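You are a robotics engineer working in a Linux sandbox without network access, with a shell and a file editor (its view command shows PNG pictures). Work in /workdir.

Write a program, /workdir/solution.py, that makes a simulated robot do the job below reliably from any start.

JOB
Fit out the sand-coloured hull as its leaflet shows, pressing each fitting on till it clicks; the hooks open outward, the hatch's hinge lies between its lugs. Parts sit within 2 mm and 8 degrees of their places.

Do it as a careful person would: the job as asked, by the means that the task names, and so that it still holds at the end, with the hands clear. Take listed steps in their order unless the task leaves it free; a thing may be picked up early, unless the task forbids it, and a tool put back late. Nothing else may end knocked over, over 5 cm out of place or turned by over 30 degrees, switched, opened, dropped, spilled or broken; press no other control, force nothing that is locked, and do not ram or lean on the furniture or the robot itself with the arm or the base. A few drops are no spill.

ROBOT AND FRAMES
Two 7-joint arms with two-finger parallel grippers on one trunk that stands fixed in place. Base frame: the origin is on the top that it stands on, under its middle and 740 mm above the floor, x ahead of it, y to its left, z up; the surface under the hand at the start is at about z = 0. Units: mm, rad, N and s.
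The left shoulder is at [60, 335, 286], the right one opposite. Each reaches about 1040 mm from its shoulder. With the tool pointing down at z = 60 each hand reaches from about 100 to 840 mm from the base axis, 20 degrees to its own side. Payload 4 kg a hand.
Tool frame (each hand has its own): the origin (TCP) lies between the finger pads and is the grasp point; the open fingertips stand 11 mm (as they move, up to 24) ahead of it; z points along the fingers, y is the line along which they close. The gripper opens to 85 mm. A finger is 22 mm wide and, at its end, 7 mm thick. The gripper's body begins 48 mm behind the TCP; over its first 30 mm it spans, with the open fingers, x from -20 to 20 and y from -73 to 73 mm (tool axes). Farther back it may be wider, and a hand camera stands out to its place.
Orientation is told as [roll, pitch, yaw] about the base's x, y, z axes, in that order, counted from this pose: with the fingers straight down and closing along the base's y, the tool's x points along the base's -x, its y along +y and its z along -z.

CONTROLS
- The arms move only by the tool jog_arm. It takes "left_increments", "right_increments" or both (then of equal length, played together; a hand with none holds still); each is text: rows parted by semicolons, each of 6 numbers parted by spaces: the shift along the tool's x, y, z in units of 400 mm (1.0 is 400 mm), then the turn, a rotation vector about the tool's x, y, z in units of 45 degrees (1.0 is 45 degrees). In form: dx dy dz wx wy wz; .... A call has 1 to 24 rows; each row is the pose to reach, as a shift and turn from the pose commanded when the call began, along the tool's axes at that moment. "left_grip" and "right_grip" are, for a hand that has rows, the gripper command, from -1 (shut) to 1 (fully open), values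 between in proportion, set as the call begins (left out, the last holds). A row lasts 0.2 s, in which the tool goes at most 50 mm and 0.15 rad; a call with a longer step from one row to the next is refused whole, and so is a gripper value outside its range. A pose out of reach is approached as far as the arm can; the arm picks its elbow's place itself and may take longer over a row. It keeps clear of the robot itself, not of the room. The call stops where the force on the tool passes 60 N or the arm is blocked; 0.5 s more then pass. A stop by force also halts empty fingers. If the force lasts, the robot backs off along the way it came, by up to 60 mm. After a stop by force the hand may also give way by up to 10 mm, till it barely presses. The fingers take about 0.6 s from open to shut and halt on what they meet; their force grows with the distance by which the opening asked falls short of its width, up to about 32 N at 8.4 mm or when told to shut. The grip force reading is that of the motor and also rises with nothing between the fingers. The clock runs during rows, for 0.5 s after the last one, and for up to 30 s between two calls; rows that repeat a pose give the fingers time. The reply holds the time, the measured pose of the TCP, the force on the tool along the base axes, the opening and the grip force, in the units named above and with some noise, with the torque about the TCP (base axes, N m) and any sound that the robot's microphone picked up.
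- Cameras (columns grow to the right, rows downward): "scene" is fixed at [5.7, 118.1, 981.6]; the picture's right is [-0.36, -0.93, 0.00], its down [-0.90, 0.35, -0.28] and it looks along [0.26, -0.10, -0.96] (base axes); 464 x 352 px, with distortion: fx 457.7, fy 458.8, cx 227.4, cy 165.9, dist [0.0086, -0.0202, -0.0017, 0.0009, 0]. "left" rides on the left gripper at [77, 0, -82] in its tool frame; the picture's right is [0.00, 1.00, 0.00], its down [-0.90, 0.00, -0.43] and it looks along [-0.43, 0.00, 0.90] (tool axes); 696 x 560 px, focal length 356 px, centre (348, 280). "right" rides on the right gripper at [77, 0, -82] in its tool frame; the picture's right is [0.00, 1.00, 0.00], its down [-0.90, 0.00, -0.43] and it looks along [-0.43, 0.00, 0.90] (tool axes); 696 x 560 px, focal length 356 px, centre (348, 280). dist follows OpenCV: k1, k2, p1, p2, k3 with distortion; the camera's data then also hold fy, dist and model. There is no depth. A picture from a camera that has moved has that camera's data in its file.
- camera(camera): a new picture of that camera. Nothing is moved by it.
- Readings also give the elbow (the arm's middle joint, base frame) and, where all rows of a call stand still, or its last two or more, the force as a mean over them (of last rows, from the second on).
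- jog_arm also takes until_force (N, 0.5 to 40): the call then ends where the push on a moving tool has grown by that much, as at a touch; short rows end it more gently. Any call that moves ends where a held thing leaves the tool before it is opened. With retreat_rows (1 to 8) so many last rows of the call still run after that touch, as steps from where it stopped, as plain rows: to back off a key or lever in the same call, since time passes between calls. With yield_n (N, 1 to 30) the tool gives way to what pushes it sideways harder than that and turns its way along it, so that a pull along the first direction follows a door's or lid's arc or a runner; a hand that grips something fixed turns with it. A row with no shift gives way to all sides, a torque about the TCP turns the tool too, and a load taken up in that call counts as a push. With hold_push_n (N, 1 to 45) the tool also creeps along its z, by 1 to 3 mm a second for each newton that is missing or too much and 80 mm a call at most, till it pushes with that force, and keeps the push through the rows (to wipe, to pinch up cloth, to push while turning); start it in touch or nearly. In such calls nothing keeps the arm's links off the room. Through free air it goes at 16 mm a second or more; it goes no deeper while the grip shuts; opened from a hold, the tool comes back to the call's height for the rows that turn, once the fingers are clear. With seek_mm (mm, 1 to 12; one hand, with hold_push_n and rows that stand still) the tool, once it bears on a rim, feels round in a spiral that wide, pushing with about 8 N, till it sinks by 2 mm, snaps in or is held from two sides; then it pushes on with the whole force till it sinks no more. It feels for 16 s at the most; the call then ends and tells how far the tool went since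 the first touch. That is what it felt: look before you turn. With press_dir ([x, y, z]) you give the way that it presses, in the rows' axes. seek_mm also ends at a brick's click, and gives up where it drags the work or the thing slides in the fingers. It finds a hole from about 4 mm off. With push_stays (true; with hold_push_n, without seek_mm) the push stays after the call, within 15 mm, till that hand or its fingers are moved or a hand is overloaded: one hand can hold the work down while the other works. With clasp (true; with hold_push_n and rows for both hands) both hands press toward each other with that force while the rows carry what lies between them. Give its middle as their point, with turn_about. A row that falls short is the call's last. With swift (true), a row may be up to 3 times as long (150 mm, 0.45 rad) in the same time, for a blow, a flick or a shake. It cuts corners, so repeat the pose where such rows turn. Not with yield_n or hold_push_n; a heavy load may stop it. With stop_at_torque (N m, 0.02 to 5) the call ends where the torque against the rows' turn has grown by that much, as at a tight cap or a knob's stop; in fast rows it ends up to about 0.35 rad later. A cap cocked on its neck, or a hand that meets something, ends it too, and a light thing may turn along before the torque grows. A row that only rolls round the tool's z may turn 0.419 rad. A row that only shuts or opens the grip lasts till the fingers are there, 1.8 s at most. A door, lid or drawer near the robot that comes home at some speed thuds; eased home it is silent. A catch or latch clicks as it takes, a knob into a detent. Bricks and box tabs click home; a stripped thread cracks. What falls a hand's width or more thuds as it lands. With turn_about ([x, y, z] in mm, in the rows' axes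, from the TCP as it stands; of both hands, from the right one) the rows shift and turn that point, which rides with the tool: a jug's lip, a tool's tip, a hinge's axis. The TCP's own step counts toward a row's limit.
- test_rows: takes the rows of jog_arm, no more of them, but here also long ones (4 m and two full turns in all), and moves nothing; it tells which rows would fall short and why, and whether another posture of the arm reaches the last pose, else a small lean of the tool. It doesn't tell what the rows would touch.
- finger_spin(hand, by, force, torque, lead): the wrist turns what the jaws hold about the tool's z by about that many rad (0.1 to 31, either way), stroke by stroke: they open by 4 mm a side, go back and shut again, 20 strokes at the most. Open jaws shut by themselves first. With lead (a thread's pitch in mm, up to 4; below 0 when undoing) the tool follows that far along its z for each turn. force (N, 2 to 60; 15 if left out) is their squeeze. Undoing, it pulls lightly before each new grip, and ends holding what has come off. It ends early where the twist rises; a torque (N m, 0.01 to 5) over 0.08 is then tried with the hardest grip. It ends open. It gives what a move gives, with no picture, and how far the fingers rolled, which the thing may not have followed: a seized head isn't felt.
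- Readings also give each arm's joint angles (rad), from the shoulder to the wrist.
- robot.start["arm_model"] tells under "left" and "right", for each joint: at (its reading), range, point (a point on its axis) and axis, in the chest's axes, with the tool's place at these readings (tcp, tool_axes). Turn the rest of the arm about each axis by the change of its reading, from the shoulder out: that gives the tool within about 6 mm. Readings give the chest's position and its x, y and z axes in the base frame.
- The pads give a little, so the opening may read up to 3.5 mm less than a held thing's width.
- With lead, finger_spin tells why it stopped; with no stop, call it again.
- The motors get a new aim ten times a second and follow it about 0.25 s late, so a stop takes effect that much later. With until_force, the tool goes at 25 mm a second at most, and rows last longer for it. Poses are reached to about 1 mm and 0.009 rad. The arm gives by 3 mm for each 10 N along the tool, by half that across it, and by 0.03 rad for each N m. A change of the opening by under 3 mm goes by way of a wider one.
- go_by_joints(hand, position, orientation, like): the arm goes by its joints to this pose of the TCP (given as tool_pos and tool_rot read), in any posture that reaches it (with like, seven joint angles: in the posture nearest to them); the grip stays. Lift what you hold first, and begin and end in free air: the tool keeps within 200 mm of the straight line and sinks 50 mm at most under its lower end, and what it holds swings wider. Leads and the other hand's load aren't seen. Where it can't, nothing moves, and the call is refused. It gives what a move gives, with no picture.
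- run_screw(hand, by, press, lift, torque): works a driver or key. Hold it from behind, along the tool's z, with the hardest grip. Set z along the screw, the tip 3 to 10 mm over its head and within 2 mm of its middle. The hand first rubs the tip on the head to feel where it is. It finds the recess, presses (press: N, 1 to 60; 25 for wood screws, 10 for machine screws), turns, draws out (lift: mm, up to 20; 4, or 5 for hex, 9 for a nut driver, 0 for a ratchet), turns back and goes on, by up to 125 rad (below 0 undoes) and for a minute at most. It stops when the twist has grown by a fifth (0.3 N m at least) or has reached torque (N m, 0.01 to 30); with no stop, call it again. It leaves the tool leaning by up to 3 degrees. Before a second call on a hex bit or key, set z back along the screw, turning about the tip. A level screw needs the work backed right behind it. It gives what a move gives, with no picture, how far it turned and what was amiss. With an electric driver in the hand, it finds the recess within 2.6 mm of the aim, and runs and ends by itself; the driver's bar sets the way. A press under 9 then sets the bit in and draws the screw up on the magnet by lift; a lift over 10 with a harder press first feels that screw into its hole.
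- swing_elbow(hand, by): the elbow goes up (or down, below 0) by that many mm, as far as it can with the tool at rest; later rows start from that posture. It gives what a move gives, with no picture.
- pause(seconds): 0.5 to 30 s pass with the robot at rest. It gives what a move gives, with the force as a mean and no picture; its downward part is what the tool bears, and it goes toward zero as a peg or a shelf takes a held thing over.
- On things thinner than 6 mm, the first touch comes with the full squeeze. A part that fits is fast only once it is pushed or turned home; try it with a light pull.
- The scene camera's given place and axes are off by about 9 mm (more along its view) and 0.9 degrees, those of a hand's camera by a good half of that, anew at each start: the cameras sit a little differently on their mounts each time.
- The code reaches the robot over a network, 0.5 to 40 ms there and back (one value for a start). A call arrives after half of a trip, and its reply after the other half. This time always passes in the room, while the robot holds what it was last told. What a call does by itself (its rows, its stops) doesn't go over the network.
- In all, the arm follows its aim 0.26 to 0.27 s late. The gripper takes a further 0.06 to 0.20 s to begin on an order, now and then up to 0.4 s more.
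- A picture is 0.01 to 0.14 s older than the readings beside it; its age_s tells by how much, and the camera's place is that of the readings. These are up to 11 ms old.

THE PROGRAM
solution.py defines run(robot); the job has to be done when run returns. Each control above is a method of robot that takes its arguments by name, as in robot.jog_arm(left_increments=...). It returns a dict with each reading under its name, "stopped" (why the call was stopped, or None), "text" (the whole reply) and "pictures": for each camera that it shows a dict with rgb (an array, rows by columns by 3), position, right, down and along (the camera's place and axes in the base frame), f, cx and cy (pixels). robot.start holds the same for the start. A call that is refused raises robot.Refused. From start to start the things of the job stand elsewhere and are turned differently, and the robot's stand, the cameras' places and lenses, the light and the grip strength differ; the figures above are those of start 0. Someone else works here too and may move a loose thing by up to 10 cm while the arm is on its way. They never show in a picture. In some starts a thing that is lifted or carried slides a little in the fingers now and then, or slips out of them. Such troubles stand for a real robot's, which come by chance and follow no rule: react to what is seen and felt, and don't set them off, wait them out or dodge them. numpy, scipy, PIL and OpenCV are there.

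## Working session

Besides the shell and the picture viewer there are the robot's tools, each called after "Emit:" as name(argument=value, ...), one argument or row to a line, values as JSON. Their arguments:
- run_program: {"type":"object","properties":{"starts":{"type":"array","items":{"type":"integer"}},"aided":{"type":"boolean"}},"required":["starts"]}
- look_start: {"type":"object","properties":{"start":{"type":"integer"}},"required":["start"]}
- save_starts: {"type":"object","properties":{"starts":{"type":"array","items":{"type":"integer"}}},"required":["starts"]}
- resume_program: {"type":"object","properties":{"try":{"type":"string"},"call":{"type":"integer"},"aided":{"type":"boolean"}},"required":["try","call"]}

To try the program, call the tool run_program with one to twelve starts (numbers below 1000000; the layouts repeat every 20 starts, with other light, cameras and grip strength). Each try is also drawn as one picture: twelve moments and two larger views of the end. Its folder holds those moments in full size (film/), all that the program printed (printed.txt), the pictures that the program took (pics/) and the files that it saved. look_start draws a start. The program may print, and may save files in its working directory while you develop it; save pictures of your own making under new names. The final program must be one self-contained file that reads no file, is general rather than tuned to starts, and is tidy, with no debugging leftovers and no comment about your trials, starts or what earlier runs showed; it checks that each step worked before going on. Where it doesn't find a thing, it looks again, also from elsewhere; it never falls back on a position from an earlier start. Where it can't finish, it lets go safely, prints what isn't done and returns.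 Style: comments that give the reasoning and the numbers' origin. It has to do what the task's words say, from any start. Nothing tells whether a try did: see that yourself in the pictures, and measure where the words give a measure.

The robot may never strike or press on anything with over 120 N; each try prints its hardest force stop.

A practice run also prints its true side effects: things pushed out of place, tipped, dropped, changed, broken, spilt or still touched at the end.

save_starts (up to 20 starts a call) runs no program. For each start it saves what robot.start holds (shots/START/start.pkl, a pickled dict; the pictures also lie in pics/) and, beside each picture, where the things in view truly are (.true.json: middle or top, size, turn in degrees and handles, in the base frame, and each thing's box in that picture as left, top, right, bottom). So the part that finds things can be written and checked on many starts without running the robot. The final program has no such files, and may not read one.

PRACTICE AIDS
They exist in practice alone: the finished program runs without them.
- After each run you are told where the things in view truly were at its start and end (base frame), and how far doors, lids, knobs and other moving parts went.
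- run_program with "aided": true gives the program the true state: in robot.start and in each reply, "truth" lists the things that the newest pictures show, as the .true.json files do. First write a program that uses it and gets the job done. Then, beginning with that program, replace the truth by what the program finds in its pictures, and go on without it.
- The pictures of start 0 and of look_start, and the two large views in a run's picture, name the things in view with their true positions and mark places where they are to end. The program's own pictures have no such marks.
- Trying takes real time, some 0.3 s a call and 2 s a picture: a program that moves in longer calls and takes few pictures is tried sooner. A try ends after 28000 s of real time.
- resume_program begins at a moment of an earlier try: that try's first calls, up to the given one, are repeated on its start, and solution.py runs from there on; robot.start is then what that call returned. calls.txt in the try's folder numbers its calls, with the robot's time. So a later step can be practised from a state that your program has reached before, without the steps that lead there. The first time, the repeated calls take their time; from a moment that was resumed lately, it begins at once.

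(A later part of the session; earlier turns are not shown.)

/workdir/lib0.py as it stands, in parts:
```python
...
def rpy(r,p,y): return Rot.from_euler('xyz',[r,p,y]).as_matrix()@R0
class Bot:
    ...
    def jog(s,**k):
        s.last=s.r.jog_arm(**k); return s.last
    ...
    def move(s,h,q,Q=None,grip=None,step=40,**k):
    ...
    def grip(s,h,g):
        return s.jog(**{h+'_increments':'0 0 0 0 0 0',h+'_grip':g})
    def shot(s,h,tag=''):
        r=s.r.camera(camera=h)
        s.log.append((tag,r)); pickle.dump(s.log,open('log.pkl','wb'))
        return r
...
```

View /workdir/v/a.png

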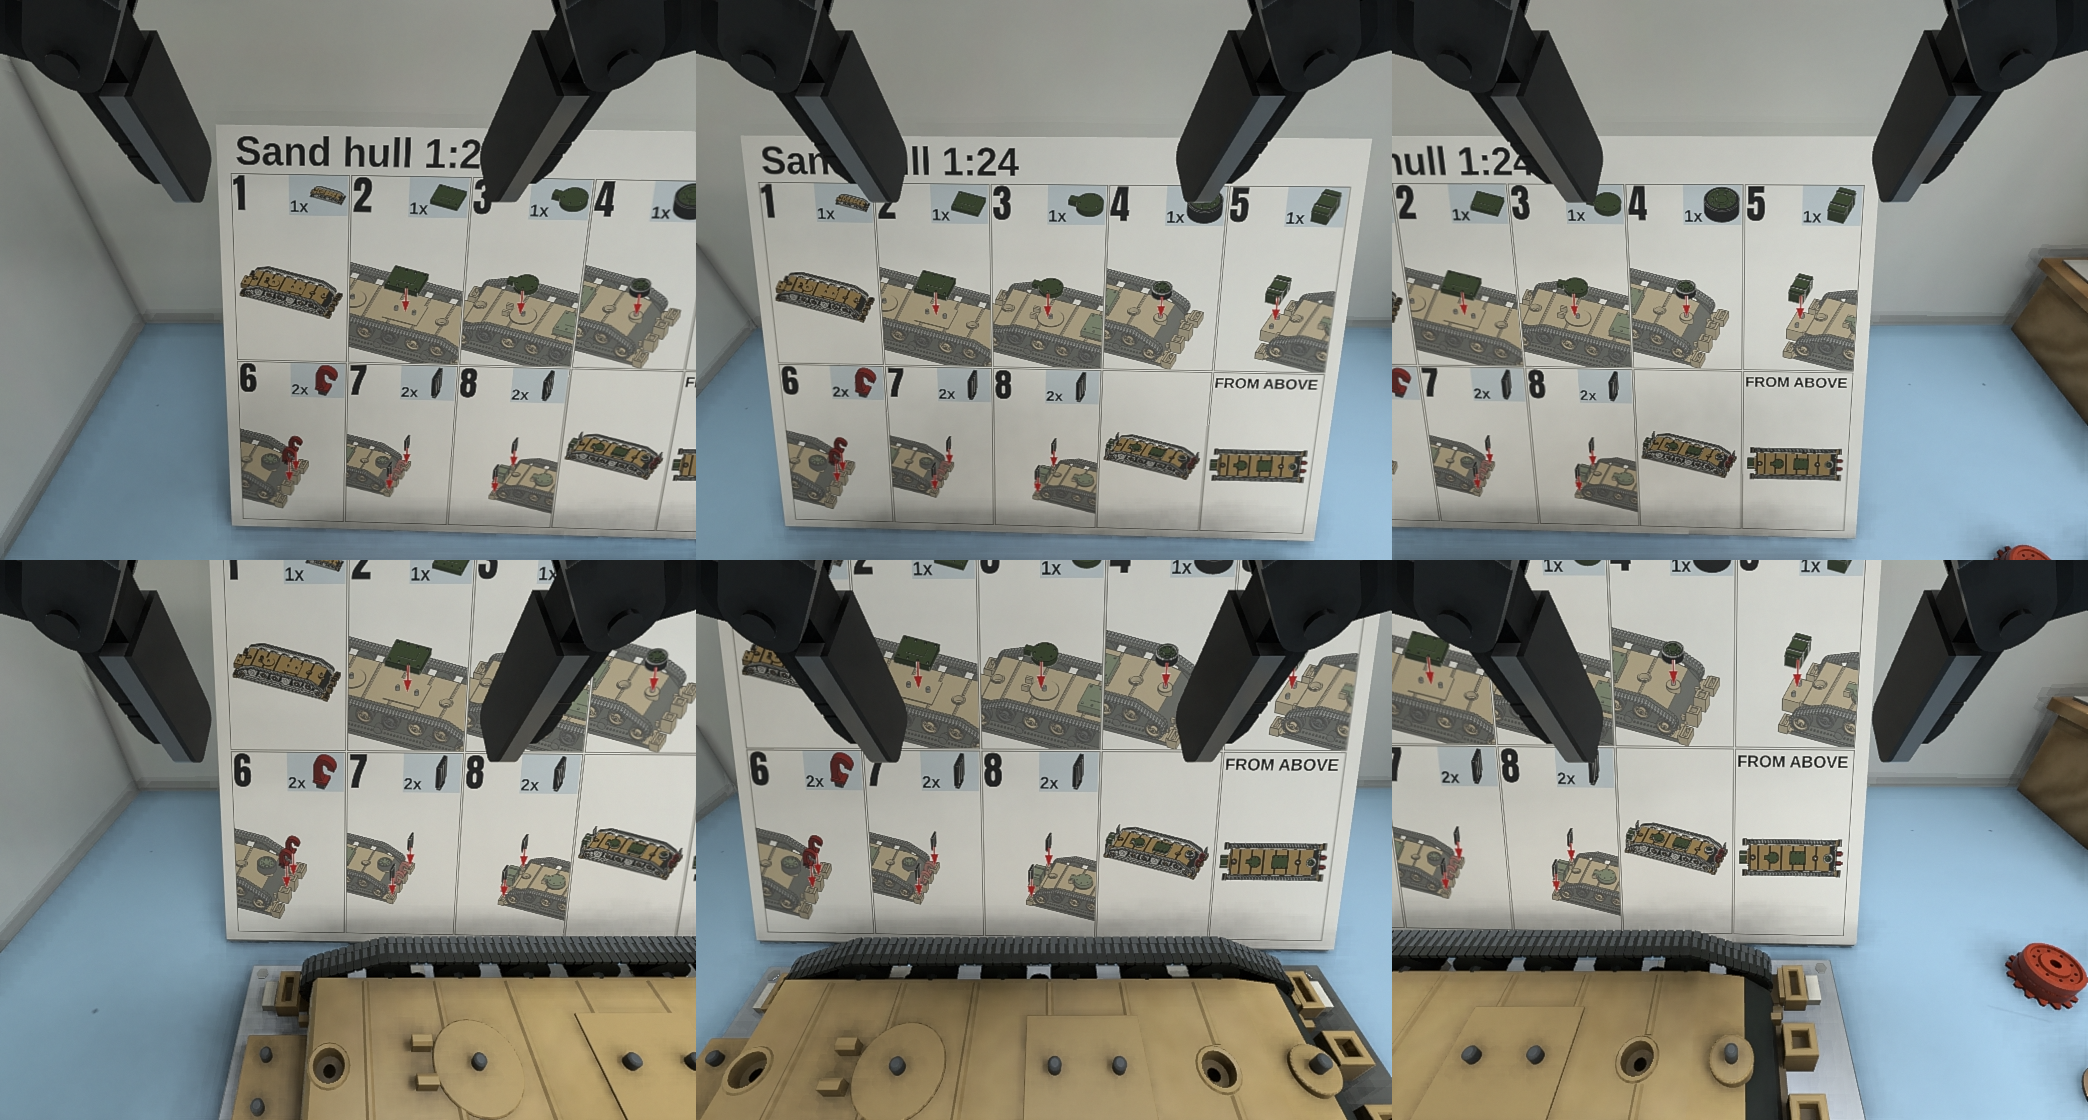

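View /workdir/v/b.png

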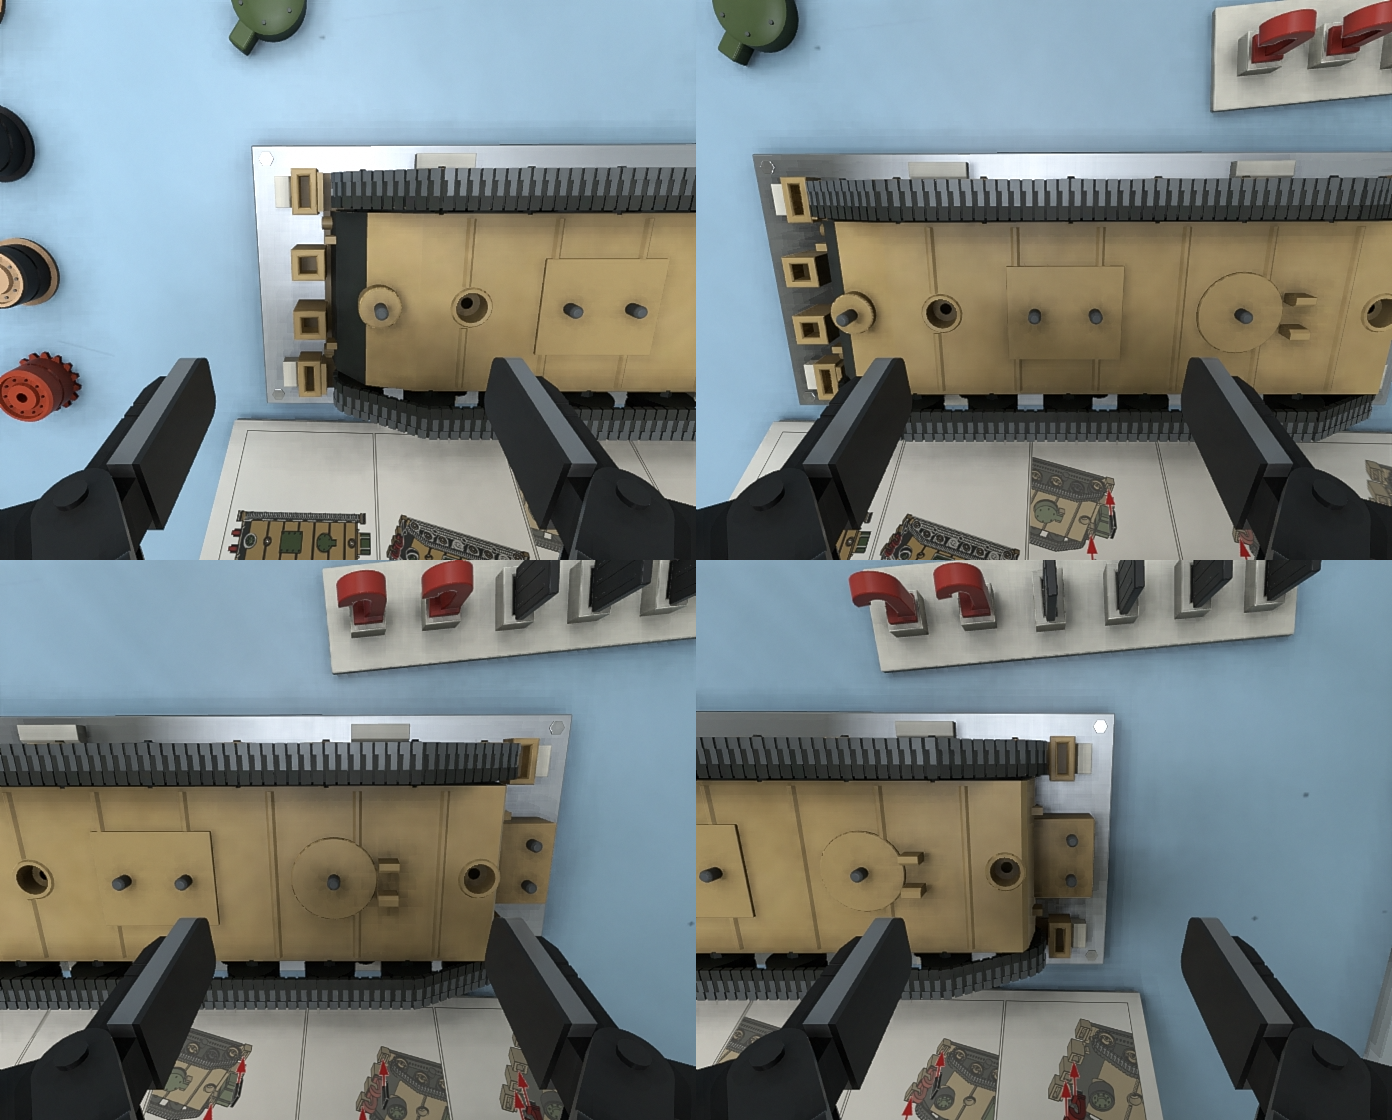

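View /workdir/v/c.png

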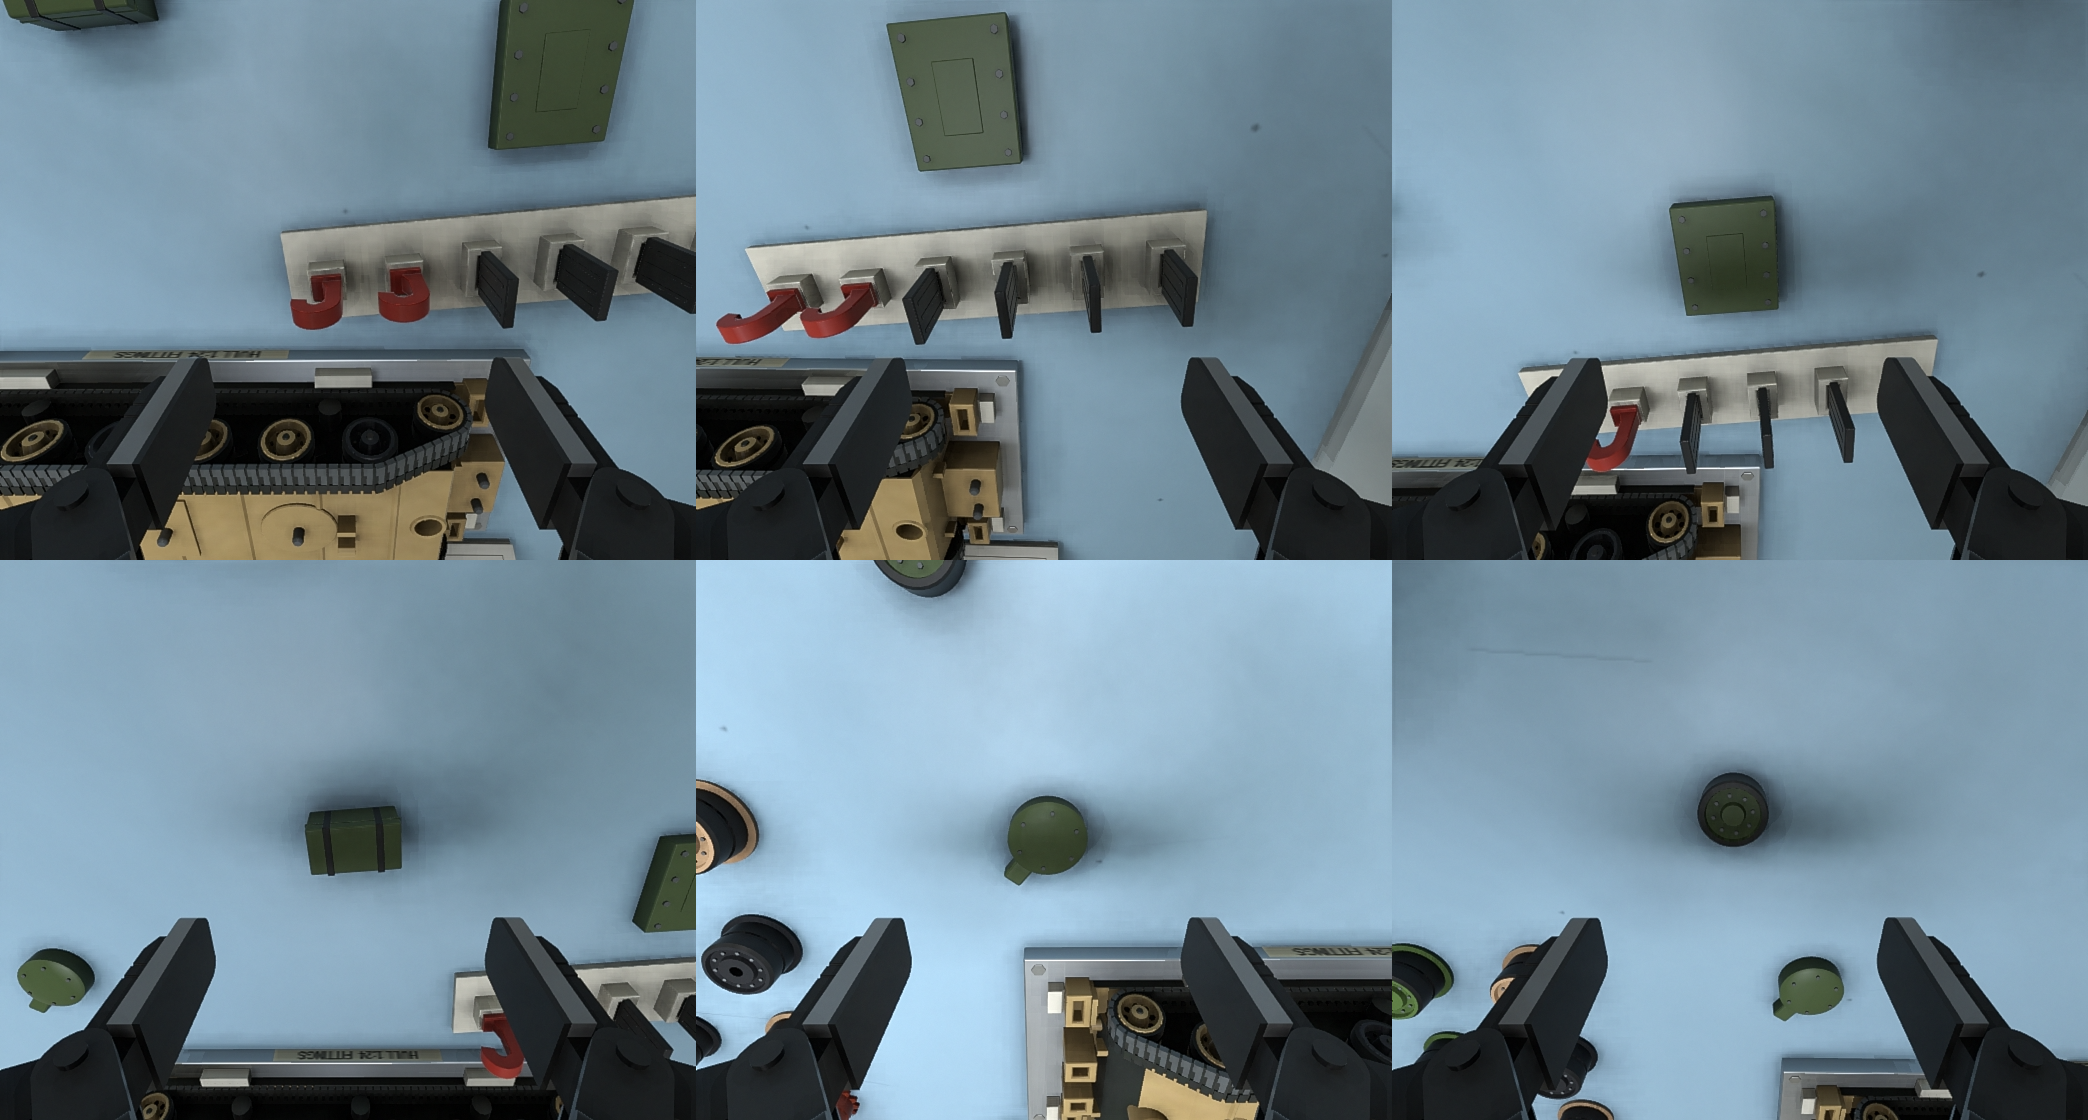

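```bash
cd /workdir; cat lib0.py > solution.py; cat >> solution.py <<'E'
def run(robot):
    b=Bot(robot)
    def rep(t): print(t,b.last['time_s'],b.last['right_tool_pos'],b.last['right_tool_rot'],b.last['right_joint angles'],b.last['right_ft_force'])
    for q in ([400,0,200],[300,-100,120],[300,60,120]):
        b.move('right',q,rpy(0,0,0)); rep('move %s'%q)
        for i in range(2):
            b.jog(right_increments='0 0 0 0 0 0'); rep(' hold')
        b.last=robot.pause(seconds=1); rep(' pause')
        b.move('right',q,rpy(0,0,0)); rep(' again')
        b.last=robot.pause(seconds=1); rep(' pause')
    # known increments, open loop
    for i in range(3):
        b.jog(right_increments='0 0.025 0 0 0 0'); rep(' +10y')
    for i in range(3):
        b.jog(right_increments='0 0.00125 0 0 0 0'); rep(' +0.5y')
    for i in range(3):
        b.jog(right_increments='0 0 0.00125 0 0 0'); rep(' -0.5z')
    b.jog(right_increments='0 0 -0.1 0 0 0;0 0 -0.2 0 0 0'); rep(' +80z')
    b.last=robot.pause(seconds=1); rep(' pause')
    print(robot.test_rows(right_increments='0 0 0 0 0 4'))
    print(robot.test_rows(right_increments='0 0 0 0 0 -4')['text'])
    for g in (1,.6,.2,-.2,-.6,-.8,-1):
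        r=b.grip('right',g); print(g,r['time_s'],r['right_grip_width'],r['right_grasp_force']); b.shot('right','grip')
    print(b.last['text'])
E
```

```text
(no output)
```

Emit:
run_program(
  starts=[0],
)

```text
start 0: the program ran to its end; ended at 38 s after 45 calls; force stops 0; side effects: none; picture: runs/004_start0/film.png
truly, at the start (base frame, mm): large mud flap middle [277.0, 317.0, 27.0], turned -85.0 degrees; large mud flap middle [280.0, 281.0, 27.0], turned -85.0 degrees; large mud flap middle [283.0, 246.0, 27.0], turned -85.0 degrees; large mud flap middle [286.0, 210.0, 27.0], turned -85.0 degrees; large tow hook middle [290.0, 170.0, 26.0], turned -85.0 degrees; large tow hook middle [293.0, 134.0, 26.0], turned -85.0 degrees; large spare wheel middle [163.0, -157.0, 7.0], turned 144.0 degrees; large armour plate middle [206.0, 228.0, 5.0], turned -176.0 degrees; large hatch cover middle [274.0, -117.0, 6.0], turned 142.0 degrees; large stowage box middle [179.0, 56.0, 11.0], turned -175.0 degrees; large sand-coloured hull middle [415.0, 65.0, 36.0], turned -90.0 degrees; fittings rack middle [285.0, 228.0, 8.0], turned -85.0 degrees; leaflet middle [606.0, 59.0, 133.0], turned -91.0 degrees; road wheel middle [409.0, -268.0, 10.0], turned -90.0 degrees; road wheel middle [337.0, -268.0, 10.0], turned -90.0 degrees; toothed drive wheel middle [481.0, -268.0, 10.0], turned -90.0 degrees
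truly, at the end (base frame, mm): large mud flap middle [277.0, 317.0, 27.0], turned -85.0 degrees; large mud flap middle [280.0, 281.0, 27.0], turned -85.0 degrees; large mud flap middle [283.0, 246.0, 27.0], turned -85.0 degrees; large mud flap middle [286.0, 210.0, 27.0], turned -85.0 degrees; large tow hook middle [290.0, 170.0, 26.0], turned -85.0 degrees; large tow hook middle [293.0, 134.0, 26.0], turned -85.0 degrees; large spare wheel middle [163.0, -157.0, 7.0], turned 144.0 degrees; large armour plate middle [206.0, 228.0, 5.0], turned -176.0 degrees; large hatch cover middle [274.0, -117.0, 6.0], turned 142.0 degrees; large stowage box middle [179.0, 56.0, 11.0], turned -175.0 degrees; large sand-coloured hull middle [415.0, 65.0, 36.0], turned -90.0 degrees; fittings rack middle [285.0, 228.0, 8.0], turned -85.0 degrees; leaflet middle [606.0, 59.0, 133.0], turned -91.0 degrees; road wheel middle [265.0, -268.0, 10.0], turned -90.0 degrees; road wheel middle [337.0, -268.0, 10.0], turned -90.0 degrees; road wheel middle [409.0, -268.0, 10.0], turned -90.0 degrees
69.3, 121.3] [-0.002, 0.0, -0.002] [0.99, 0.579, -0.063, 1.716, 0.047, 0.85, 2.066] [0.1, -0.3, 0.7]
 +10y 22.2 [297.4, 78.6, 121.4] [-0.002, 0.0, 0.0] [1.0, 0.593, -0.065, 1.686, 0.049, 0.864, 2.056] [0.6, 0.0, 0.2]
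 +10y 23.0 [297.0, 90.0, 119.8] [-0.002, 0.0, 0.0] [1.012, 0.613, -0.066, 1.653, 0.051, 0.878, 2.042] [0.0, -0.4, 0.5]
 +0.5y 23.8 [297.1, 89.7, 119.9] [0.0, 0.0, 0.0] [1.011, 0.613, -0.066, 1.655, 0.051, 0.876, 2.042] [-0.1, 0.1, 0.3]
 +0.5y 24.5 [297.5, 90.8, 121.0] [0.0, 0.0, 0.0] [1.011, 0.613, -0.068, 1.649, 0.051, 0.881, 2.042] [-0.2, -1.0, 0.6]
 +0.5y 25.3 [297.5, 90.7, 120.8] [0.0, 0.0, 0.0] [1.011, 0.613, -0.066, 1.649, 0.051, 0.881, 2.042] [-0.9, 0.0, 0.1]
 -0.5z 26.0 [297.7, 91.7, 119.7] [0.0, 0.0, 0.0] [1.012, 0.616, -0.068, 1.648, 0.051, 0.88, 2.042] [-0.6, 0.0, 0.2]
 -0.5z 26.8 [297.7, 91.6, 119.8] [0.0, 0.0, 0.0] [1.012, 0.616, -0.068, 1.648, 0.051, 0.88, 2.042] [1.0, -0.6, 0.3]
 -0.5z 27.6 [296.6, 92.1, 119.8] [0.0, 0.0, 0.0] [1.014, 0.616, -0.068, 1.648, 0.052, 0.88, 2.04] [0.1, -0.2, -0.3]
 +80z 28.7 [297.0, 91.3, 200.4] [0.002, -0.002, -0.002] [0.995, 0.51, -0.094, 1.539, 0.052, 1.094, 2.04] [0.4, 0.0, -0.5]
 pause 30.2 [296.7, 91.3, 199.9] [0.0, 0.0, 0.0] [0.997, 0.51, -0.094, 1.539, 0.052, 1.094, 2.039] [-0.5, -0.2, 0.3]
{'stopped': None, 'text': 'every row is in reach', 'every row is in reach': '', 'pictures': {}}
right hand would fall short: row 1 (row 1: joint 6, 7 at its end (1 is at the shoulder); short by 1.0 mm and 1.134 rad; another posture of the arm reaches the last pose)
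1 31.0 85.4 0.0
0.6 32.2 68.1 0.1
0.2 33.5 50.9 0.2
-0.2 34.5 34.3 0.1
-0.6 35.5 17.3 0.1
-0.8 36.5 8.3 0.0
-1 37.5 0.0 26.0
time_s: 37.5
left_tool_pos: [376.2, 264.3, 349.9]
left_tool_rot: [0.0, 0.0, 0.0]
left_ft_force: [-1.0, -0.5, 0.0]
left_mean force: [0.06, 0.05, -0.16]
left_wrist_torque: [-0.02, -0.01, -0.03]
left_grip_width: 85.3
left_grasp_force: 0.0
left_joint angles: [0.038, 0.033, -0.168, 1.688, 0.005, 1.421, 2.936]
left_elbow: [75.1, 337.3, 703.3]
right_tool_pos: [296.6, 91.2, 200.0]
right_tool_rot: [0.0, 0.0, 0.0]
right_ft_force: [-0.1, 0.9, 1.4]
right_mean force: [-0.29, -0.05, 0.28]
right_wrist_torque: [0.04, -0.02, 0.0]
right_grip_width: 0.0
right_grasp_force: 26.0
right_joint angles: [0.997, 0.51, -0.094, 1.539, 0.052, 1.094, 2.039]
right_elbow: [174.9, -162.6, 650.7]
right joints allow a turn about the tool's z of: [6.109, -1.92]
chest position: [0.1, -0.2, 285.8]
chest axes: [[1.0, 0.0, 0.0], [0.0, 1.0, 0.0], [0.0, 0.0, 1.0]]
```

```bash
cd /workdir; d=$(ls -d runs/* | tail -1); cut -c1-400 $d/printed.txt | head -48
```

```text
move [400, 0, 200] 1.4 [399.9, -1.7, 199.4] [-0.002, 0.002, 0.0] [0.71, 0.49, -0.084, 1.576, 0.045, 1.08, 2.337] [-0.3, 0.3, -0.1]
 hold 2.1 [399.9, -1.8, 199.3] [0.0, 0.0, 0.0] [0.71, 0.489, -0.084, 1.58, 0.045, 1.075, 2.337] [-0.6, 1.2, 0.0]
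 hold 2.9 [399.9, -1.8, 199.4] [0.0, 0.0, 0.0] [0.71, 0.489, -0.084, 1.58, 0.045, 1.075, 2.335] [-0.8, -0.7, -0.7]
 pause 4.5 [399.9, -1.8, 199.3] [0.0, 0.0, 0.0] [0.71, 0.489, -0.084, 1.58, 0.045, 1.075, 2.337] [0.7, -0.7, -0.1]
 again 5.2 [400.0, 1.1, 200.3] [0.0, 0.0, 0.0] [0.733, 0.49, -0.054, 1.571, 0.03, 1.084, 2.346] [1.0, 0.7, -0.1]
 pause 6.7 [400.4, 0.8, 200.7] [0.0, 0.0, 0.0] [0.733, 0.489, -0.054, 1.571, 0.03, 1.084, 2.346] [0.0, -0.1, 0.4]
move [300, -100, 120] 8.4 [298.9, -100.2, 117.5] [0.0, -0.002, 0.0] [0.696, 0.356, -0.086, 2.154, 0.052, 0.632, 2.325] [-1.3, -0.2, 0.2]
 hold 9.2 [299.2, -99.9, 117.4] [0.0, 0.0, 0.0] [0.696, 0.358, -0.086, 2.152, 0.051, 0.634, 2.325] [-0.4, 0.1, 0.4]
 hold 10.0 [299.2, -99.9, 117.4] [0.0, 0.0, 0.0] [0.696, 0.358, -0.086, 2.152, 0.051, 0.634, 2.325] [-0.5, 0.0, 0.2]
 pause 11.5 [299.2, -99.9, 117.5] [0.0, 0.0, 0.0] [0.696, 0.358, -0.086, 2.152, 0.051, 0.634, 2.325] [0.1, -0.4, -0.6]
 again 12.3 [300.2, -100.1, 119.5] [0.0, 0.0, 0.0] [0.693, 0.354, -0.086, 2.149, 0.051, 0.641, 2.328] [-0.1, 1.0, 0.9]
 pause 13.8 [300.1, -100.1, 119.4] [0.0, 0.0, 0.0] [0.693, 0.354, -0.086, 2.149, 0.051, 0.641, 2.328] [-0.3, 0.0, -0.6]
move [300, 60, 120] 15.4 [303.1, 60.5, 121.9] [-0.003, 0.0, 0.0] [0.972, 0.571, -0.059, 1.728, 0.045, 0.846, 2.089] [-0.3, -0.7, -0.4]
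 hold 16.1 [303.1, 60.7, 122.3] [0.0, 0.0, 0.0] [0.97, 0.567, -0.061, 1.731, 0.045, 0.843, 2.091] [-0.1, 0.4, -0.8]
 hold 16.9 [303.2, 60.7, 122.4] [0.0, 0.0, 0.0] [0.97, 0.567, -0.061, 1.731, 0.045, 0.843, 2.091] [-0.8, 0.2, -0.3]
 pause 18.4 [303.1, 60.6, 122.3] [0.0, 0.0, 0.0] [0.97, 0.567, -0.061, 1.731, 0.045, 0.843, 2.091] [0.7, 0.3, -0.9]
 again 19.2 [298.9, 59.4, 119.7] [-0.002, 0.0, 0.0] [0.977, 0.567, -0.061, 1.745, 0.045, 0.831, 2.082] [0.4, -0.7, -0.6]
 pause 20.7 [299.2, 59.5, 119.9] [0.0, 0.0, 0.0] [0.976, 0.567, -0.061, 1.745, 0.045, 0.831, 2.082] [0.9, -0.9, 0.9]
 +10y 21.5 [297.7, 69.3, 121.3] [-0.002, 0.0, -0.002] [0.99, 0.579, -0.063, 1.716, 0.047, 0.85, 2.066] [0.1, -0.3, 0.7]
 +10y 22.2 [297.4, 78.6, 121.4] [-0.002, 0.0, 0.0] [1.0, 0.593, -0.065, 1.686, 0.049, 0.864, 2.056] [0.6, 0.0, 0.2]
 +10y 23.0 [297.0, 90.0, 119.8] [-0.002, 0.0, 0.0] [1.012, 0.613, -0.066, 1.653, 0.051, 0.878, 2.042] [0.0, -0.4, 0.5]
 +0.5y 23.8 [297.1, 89.7, 119.9] [0.0, 0.0, 0.0] [1.011, 0.613, -0.066, 1.655, 0.051, 0.876, 2.042] [-0.1, 0.1, 0.3]
 +0.5y 24.5 [297.5, 90.8, 121.0] [0.0, 0.0, 0.0] [1.011, 0.613, -0.068, 1.649, 0.051, 0.881, 2.042] [-0.2, -1.0, 0.6]
 +0.5y 25.3 [297.5, 90.7, 120.8] [0.0, 0.0, 0.0] [1.011, 0.613, -0.066, 1.649, 0.051, 0.881, 2.042] [-0.9, 0.0, 0.1]
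 -0.5z 26.0 [297.7, 91.7, 119.7] [0.0, 0.0, 0.0] [1.012, 0.616, -0.068, 1.648, 0.051, 0.88, 2.042] [-0.6, 0.0, 0.2]
 -0.5z 26.8 [297.7, 91.6, 119.8] [0.0, 0.0, 0.0] [1.012, 0.616, -0.068, 1.648, 0.051, 0.88, 2.042] [1.0, -0.6, 0.3]
 -0.5z 27.6 [296.6, 92.1, 119.8] [0.0, 0.0, 0.0] [1.014, 0.616, -0.068, 1.648, 0.052, 0.88, 2.04] [0.1, -0.2, -0.3]
 +80z 28.7 [297.0, 91.3, 200.4] [0.002, -0.002, -0.002] [0.995, 0.51, -0.094, 1.539, 0.052, 1.094, 2.04] [0.4, 0.0, -0.5]
 pause 30.2 [296.7, 91.3, 199.9] [0.0, 0.0, 0.0] [0.997, 0.51, -0.094, 1.539, 0.052, 1.094, 2.039] [-0.5, -0.2, 0.3]
{'stopped': None, 'text': 'every row is in reach', 'every row is in reach': '', 'pictures': {}}
right hand would fall short: row 1 (row 1: joint 6, 7 at its end (1 is at the shoulder); short by 1.0 mm and 1.134 rad; another posture of the arm reaches the last pose)
1 31.0 85.4 0.0
0.6 32.2 68.1 0.1
0.2 33.5 50.9 0.2
-0.2 34.5 34.3 0.1
-0.6 35.5 17.3 0.1
-0.8 36.5 8.3 0.0
-1 37.5 0.0 26.0
time_s: 37.5
left_tool_pos: [376.2, 264.3, 349.9]
left_tool_rot: [0.0, 0.0, 0.0]
left_ft_force: [-1.0, -0.5, 0.0]
left_mean force: [0.06, 0.05, -0.16]
left_wrist_torque: [-0.02, -0.01, -0.03]
left_grip_width: 85.3
left_grasp_force: 0.0
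left_joint angles: [0.038, 0.033, -0.168, 1.688, 0.005, 1.421, 2.936]
left_elbow: [75.1, 337.3, 703.3]
```

```bash
cd /workdir; cat > lib0.py <<'E'
import numpy as np, cv2, pickle, json
from scipy.spatial.transform import Rotation as Rot
R0=np.diag([-1.,1,-1])
def rpy(r,p,y): return Rot.from_euler('xyz',[r,p,y]).as_matrix()@R0
def rv(v): return Rot.from_rotvec(v).as_matrix()
def tool(yaw,tilt=0.,roll=0.): return rpy(0,0,yaw)@rv([0,tilt,0])@rv([roll,0,0])
class Bot:
    def __init__(s,robot):
        s.r=robot; s.last=robot.start; s.n=0; s.log=[]; s.yaw={'left':0.,'right':0.}
    def pose(s,h):
        return np.array(s.last[h+'_tool_pos'],float), rpy(*s.last[h+'_tool_rot'])
    def jog(s,**k):
        s.last=s.r.jog_arm(**k)
        t=s.last['text']
        for l in t.split('\n'):
            if any(w in l for w in('sound','click','leant','stopped','seek','felt','heard','short')) : print('   >>',l)
        return s.last
    def rows(s,h,poses):
        p,R=s.pose(h)
        out=[]
        for q,Q in poses:
            d=R.T@(np.array(q)-p)/400; w=Rot.from_matrix(R.T@Q).as_rotvec()/(np.pi/4)
            out.append(' '.join('%.6f'%v for v in (*d,*w)))
        return ';'.join(out)
    def move(s,h,q,Q=None,grip=None,step=40,hold=1,**k):
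        for it in range(5):
            p,R=s.pose(h)
            if Q is None: Q=R
            q=np.array(q,float)
            w=Rot.from_matrix(R.T@Q).as_rotvec()
            n=max(1,int(np.ceil(max(np.linalg.norm(q-p)/step,np.linalg.norm(w)/0.13))))
            poses=[(p+(q-p)*i/n,R@Rot.from_rotvec(w*i/n).as_matrix()) for i in range(1,min(n,22)+1)]
            poses+=[poses[-1]]*hold
            a={h+'_increments':s.rows(h,poses)}
            if grip is not None: a[h+'_grip']=grip
            r=s.jog(**a,**k)
            if n<=22 or r['stopped']: return r
    def go(s,h,q,yaw,tilt=0.,roll=0.,**k):
        p,R=s.pose(h); y0=s.yaw[h]; n=int(abs(yaw-y0)/2.)+1
        for i in range(1,n+1):
            r=s.move(h,p+(np.array(q)-p)*i/n,tool(y0+(yaw-y0)*i/n,tilt,roll),**k)
        s.yaw[h]=yaw
        return r
    def settle(s,h,q,Q=None,tol=.4,n=5):
        for i in range(n):
            if i and np.linalg.norm(s.pose(h)[0]-q)<tol: break
            s.move(h,q,Q)
    def grip(s,h,g):
        return s.jog(**{h+'_increments':'0 0 0 0 0 0',h+'_grip':g})
    def shot(s,h,tag=''):
        r=s.r.camera(camera=h)
        s.log.append((tag,r)); pickle.dump(s.log,open('log.pkl','wb'))
        return r
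    def look(s,h,at,dist,tilt=0.,yaw=0.,tag='',roll=0.,zmin=100):
        Q=tool(yaw,tilt,roll)
        along=Q@np.array([-.43,0,.903]); c=np.array(at)-along*dist
        q=c-Q@np.array([77,0,-82.])
        assert q[2]>=zmin,q
        s.go(h,q,yaw,tilt,roll,hold=2)
        print(tag,q.round(),s.last[h+'_tool_pos'],s.last[h+'_tool_rot'],s.last[h+'_joint angles'])
        return s.shot(h,tag)
E
cat lib0.py > solution.py; cat >> solution.py <<'E'
def run(robot):
    b=Bot(robot)
    h='right'; P=np.pi
    for yaw in (0,-P/2,-P*1.5):
        for y in (-70,10,110,200) if yaw!=-P/2 else (200,110,10,-70):
            for tilt in (0.,.4) if yaw else (0.1,.45):
                if yaw==-P/2 and y>150 and tilt==0: continue
                b.look(h,[410,y,45],165 if tilt<.2 else 170,tilt=tilt,yaw=yaw,tag='hull',zmin=95)
        b.move(h,[380,30,200])
        if yaw==-P/2:
            b.look(h,[400,0,45],200,tilt=.4,yaw=-P,tag='hull')
            b.look(h,[400,100,45],200,tilt=.4,yaw=-P,tag='hull')
            b.move(h,[380,0,200])
E
```

```text
(no output)
```

Emit:
run_program(
  starts=[0],
)

```text
start 0: the program ran to its end; ended at 54 s after 54 calls; force stops 0; side effects: none; picture: runs/005_start0/film.png
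truly, at the start (base frame, mm): large mud flap middle [277.0, 317.0, 27.0], turned -85.0 degrees; large mud flap middle [280.0, 281.0, 27.0], turned -85.0 degrees; large mud flap middle [283.0, 246.0, 27.0], turned -85.0 degrees; large mud flap middle [286.0, 210.0, 27.0], turned -85.0 degrees; large tow hook middle [290.0, 170.0, 26.0], turned -85.0 degrees; large tow hook middle [293.0, 134.0, 26.0], turned -85.0 degrees; large spare wheel middle [163.0, -157.0, 7.0], turned 144.0 degrees; large armour plate middle [206.0, 228.0, 5.0], turned -176.0 degrees; large hatch cover middle [274.0, -117.0, 6.0], turned 142.0 degrees; large stowage box middle [179.0, 56.0, 11.0], turned -175.0 degrees; large sand-coloured hull middle [415.0, 65.0, 36.0], turned -90.0 degrees; fittings rack middle [285.0, 228.0, 8.0], turned -85.0 degrees; leaflet middle [606.0, 59.0, 133.0], turned -91.0 degrees; road wheel middle [409.0, -268.0, 10.0], turned -90.0 degrees; road wheel middle [337.0, -268.0, 10.0], turned -90.0 degrees; toothed drive wheel middle [481.0, -268.0, 10.0], turned -90.0 degrees
truly, at the end (base frame, mm): large mud flap middle [277.0, 317.0, 27.0], turned -85.0 degrees; large mud flap middle [280.0, 281.0, 27.0], turned -85.0 degrees; large mud flap middle [283.0, 246.0, 27.0], turned -85.0 degrees; large mud flap middle [286.0, 210.0, 27.0], turned -85.0 degrees; large tow hook middle [290.0, 170.0, 26.0], turned -85.0 degrees; large tow hook middle [293.0, 134.0, 26.0], turned -85.0 degrees; large armour plate middle [206.0, 228.0, 5.0], turned -176.0 degrees; large hatch cover middle [274.0, -117.0, 6.0], turned 142.0 degrees; large stowage box middle [179.0, 56.0, 11.0], turned -175.0 degrees; large sand-coloured hull middle [415.0, 65.0, 36.0], turned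 -90.0 degrees; leaflet middle [606.0, 59.0, 133.0], turned -91.0 degrees; fittings rack middle [285.0, 228.0, 8.0], turned -85.0 degrees; road wheel middle [409.0, -268.0, 10.0], turned -90.0 degrees; road wheel middle [337.0, -268.0, 10.0], turned -90.0 degrees; toothed drive wheel middle [481.0, -268.0, 10.0], turned -90.0 degrees; road wheel middle [409.0, -340.0, 10.0], turned -90.0 degrees
7, 0.403, -1.571] [0.927, 0.724, 0.175, 1.564, -0.665, 0.672, 1.251]
hull [410. 104. 112.] [410.3, 103.5, 112.4] [0.002, 0.0, -1.571] [1.119, 0.785, 0.419, 1.382, -0.339, 1.042, 0.93]
hull [410.  79. 109.] [408.4, 79.8, 108.5] [0.002, 0.4, -1.573] [0.77, 0.616, 0.115, 1.801, -0.721, 0.583, 1.468]
hull [410.   4. 112.] [410.1, 4.2, 114.0] [0.0, 0.002, -1.573] [1.025, 0.642, 0.414, 1.67, -0.316, 0.895, 1.086]
hull [410. -21. 109.] [410.8, -22.4, 107.7] [0.002, 0.396, -1.564] [0.501, 0.534, 0.017, 1.983, -0.73, 0.553, 1.705]
hull [410. -76. 112.] [409.4, -75.2, 110.4] [-0.007, 0.0, -1.576] [0.876, 0.553, 0.363, 1.847, -0.272, 0.796, 1.196]
hull [ 410. -101.  109.] [409.9, -100.4, 110.3] [0.003, 0.398, -1.564] [0.241, 0.485, -0.08, 2.08, -0.682, 0.557, 1.848]
hull [370.  -0. 139.] [368.7, 2.0, 137.4] [0.0, 0.405, -3.14] [1.731, 0.6, 0.974, 2.035, -0.358, 0.499, -0.618]
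hull [370. 100. 139.] [368.7, 97.9, 139.1] [0.003, 0.395, -3.14] [1.724, 0.747, 0.935, 1.733, -0.382, 0.71, -0.74]
hull [410. -64. 112.] [405.3, -61.9, 110.1] [0.0, -0.002, 1.565] [1.358, 0.799, 1.141, 1.855, -0.84, 1.068, -1.45]
hull [410. -39. 109.] [410.3, -39.0, 109.1] [0.0, 0.403, 1.572] [1.452, 1.059, 1.197, 1.491, -0.599, 1.367, -1.812]
hull [410.  16. 112.] [410.3, 16.5, 113.5] [-0.002, 0.003, 1.573] [1.407, 0.885, 1.122, 1.649, -0.852, 1.176, -1.641]
   >> right hand out of reach, approached as far as the arm can: row 4 (row 4: the arm would meet the other arm; short by 4.0 mm and 0.07 rad)
hull [410.  41. 109.] [410.3, 36.8, 109.9] [-0.003, 0.332, 1.571] [1.436, 1.087, 1.155, 1.299, -0.66, 1.457, -1.934]
hull [410. 116. 112.] [411.1, 115.7, 111.8] [0.002, -0.003, 1.569] [1.412, 0.997, 1.086, 1.353, -0.885, 1.304, -1.874]
   >> right hand out of reach, approached as far as the arm can: row 2 (row 2: the arm would meet the other arm; short by 8.0 mm and 0.122 rad)
hull [410. 141. 109.] [411.4, 120.0, 111.3] [0.0, 0.075, 1.565] [1.41, 1.042, 1.096, 1.253, -0.836, 1.381, -1.955]
   >> right hand out of reach, approached as far as the arm can: row 1 (row 1: the arm would meet the other arm; short by 29.0 mm and 0.017 rad)
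hull [410. 206. 112.] [411.2, 120.2, 111.4] [0.0, 0.073, 1.565] [1.41, 1.042, 1.096, 1.253, -0.836, 1.381, -1.953]
   >> right hand out of reach, approached as far as the arm can: row 1 (row 1: the arm would meet the other arm; short by 38.0 mm and 0.105 rad)
hull [410. 231. 109.] [411.2, 120.1, 111.4] [0.0, 0.073, 1.565] [1.41, 1.042, 1.096, 1.253, -0.836, 1.381, -1.953]
```

```bash
cd /workdir; cat > ba.py <<'E'
import numpy as np,cv2,pickle,sys
from scipy.optimize import least_squares
from scipy.spatial.transform import Rotation as Rot
from scipy.sparse import lil_matrix
from lib0 import rpy,rv
def camof(p): return np.array(p['position'],float),np.array([p['right'],p['down'],p['along']],float).T
def load(path,h='right',tags=None):
    L=pickle.load(open(path,'rb'))
    return [dict(r['pictures'][h],tag=t,tp=np.array(r[h+'_tool_pos']),tR=rpy(*r[h+'_tool_rot']),w=r[h+'_grip_width'],truth=r.get('truth')) for t,r in L if h in r['pictures'] and (tags is None or t in tags)]
def cam(p,m):
    c,R=camof(p); return c+R@m[:3],R@rv(m[3:6])
def proj(p,m,X):
    c,R=cam(p,m); Y=(X-c)@R; return Y[...,:2]/Y[...,2:]*p['f']+[p['cx'],p['cy']]
def ray(p,m,uv):
    c,R=cam(p,m); uv=np.atleast_2d(uv); d=np.c_[(uv-[p['cx'],p['cy']])/p['f'],np.ones(len(uv))]@R.T
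    return c,d/np.linalg.norm(d,axis=1)[:,None]
def tri(c1,d1,c2,d2):
    b=(d1*d2).sum(1); w=c1-c2; d=d1@w; e=d2@w; den=1-b*b+1e-12
    s=(b*e-d)/den; t=(e-b*d)/den
    P=c1+d1*s[:,None];Q=c2+d2*t[:,None]
    return (P+Q)/2,np.linalg.norm(P-Q,axis=1),b
if __name__=='__main__':
    V=load(sys.argv[1])[:-3]
    for p in V[:3]:
        c,R=camof(p); print(p['tR'].T@(c-p['tp']),(p['tR'].T@R).round(4).tolist())
    sift=cv2.SIFT_create(contrastThreshold=.02,enable_precise_upscale=True)
    F=[sift.detectAndCompute(cv2.cvtColor(p['rgb'],cv2.COLOR_RGB2GRAY),None) for p in V]
    M=[];m=np.zeros(6)
    for i in range(len(V)):
        for j in range(i):
            mm=[a for a,b in cv2.BFMatcher().knnMatch(F[i][1],F[j][1],k=2) if a.distance<.6*b.distance]
            if len(mm)<5: continue
            a=np.array([F[i][0][x.queryIdx].pt for x in mm]);b=np.array([F[j][0][x.trainIdx].pt for x in mm])
            X,g,cs=tri(*ray(V[i],m,a),*ray(V[j],m,b))
            ok=(g<12)&(X[:,2]>-15)&(X[:,2]<90)&(cs<.99)
            if ok.sum()>=4: M.append((i,j,a[ok],b[ok]))
    print(len(M),sum(len(x[2]) for x in M))
    def res(x,pv=False):
        o=[]
        for i,j,a,b in M:
            mi=x[:6]+(x[9+6*i:15+6*i] if pv else 0);mj=x[:6]+(x[9+6*j:15+6*j] if pv else 0)
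            def fix(u): 
                d=(u-[348,280]-x[7:9]); return d/(1+x[6])+[348,280]
            c1,d1=ray(V[i],mi,fix(a));c2,d2=ray(V[j],mj,fix(b))
            n=np.cross(d1,d2);n/=np.linalg.norm(n,axis=1)[:,None]
            o.append(n@(c1-c2))
        if pv: o.append((x[9:].reshape(-1,6)/[1,1,1,.005,.005,.005]).ravel()*.15)
        o.append(x[6:9]*W)
        return np.concatenate(o)
    for W in (np.array([1e5,1e3,1e3]),np.array([0,0,0.])):
        x=np.zeros(9)
        for fs in (3,1,.3): x=least_squares(res,x,loss='cauchy',f_scale=fs,x_scale=[1,1,1,.005,.005,.005,.005,1,1]).x
        print(x.round(4),np.median(abs(res(x))))
    W=np.array([1e5,1e3,1e3]);x[6:]=0
    s=least_squares(res,np.r_[x,np.zeros(6*len(V))],args=(True,),loss='cauchy',f_scale=.3,x_scale='jac',max_nfev=20)
    np.set_printoptions(suppress=True,linewidth=150)
    print(s.x[:9].round(4),np.median(abs(s.fun)));print(s.x[9:].reshape(-1,6).std(0).round(4))
E
time python3 ba.py runs/005_start0/log.pkl
```

```text
Traceback (most recent call last):
  File "/workdir/ba.py", line 23, in <module>
    V=load(sys.argv[1])[:-3]
      ~~~~^^^^^^^^^^^^^
  File "/workdir/ba.py", line 9, in load
    return [dict(r['pictures'][h],tag=t,tp=np.array(r[h+'_tool_pos']),tR=rpy(*r[h+'_tool_rot']),w=r[h+'_grip_width'],truth=r.get('truth')) for t,r in L if h in r['pictures'] and (tags is None or t in tags)]
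                                                    ~^^^^^^^^^^^^^^^
KeyError: 'right_tool_pos'

real	0m0.578s
user	0m0.558s
sys	0m0.085s
```

```bash
cd /workdir; python3 -c "
import pickle
L=pickle.load(open('runs/005_start0/log.pkl','rb'))
r=L[0][1]; print(r.keys(), r['text']); print({k:v for k,v in r['pictures']['right'].items() if k!='rgb'})
"
sed -i "s/tp=np.array(r\[h+'_tool_pos'\]),tR=rpy(\*r\[h+'_tool_rot'\]),w=r\[h+'_grip_width'\],/rd=r,/; /for p in V\[:3\]:/,+1d" ba.py
sed -i "s/s.log.append((tag,r))/s.log.append((tag,{**s.last,**r}))/" lib0.py
time python3 ba.py runs/005_start0/log.pkl
```

```text
dict_keys(['stopped', 'text', 'taken', 'pictures']) taken
{'position': array([353. , -72. , 198.6]), 'right': array([7.0e-04, 1.0e+00, 2.1e-03]), 'down': array([ 0.9415, -0.0014,  0.337 ]), 'along': array([ 0.337 ,  0.0017, -0.9415]), 'f': 356.0, 'cx': 348.0, 'cy': 280.0, 'age_s': 0.124}
133 3298
[-3.9130e-01 -4.9870e-01  6.6857e+00  4.5000e-03  5.0000e-04 -8.0000e-04
  0.0000e+00 -0.0000e+00 -0.0000e+00] 0.19118156753974777
[-1.1146e+00 -7.4540e-01  6.3636e+00  4.7000e-03  8.0000e-04 -7.0000e-04
  1.8000e-03 -1.3262e+00 -5.6930e-01] 0.18101552219821823
[-0.8519 -0.3517 33.7604  0.0029  0.0014  0.0042  0.     -0.     -0.    ] 0.0644860436668828
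[11.7636 10.481   3.1917  0.0026  0.0028  0.0017]
real	0m48.556s
user	0m58.443s
sys	0m0.495s
```

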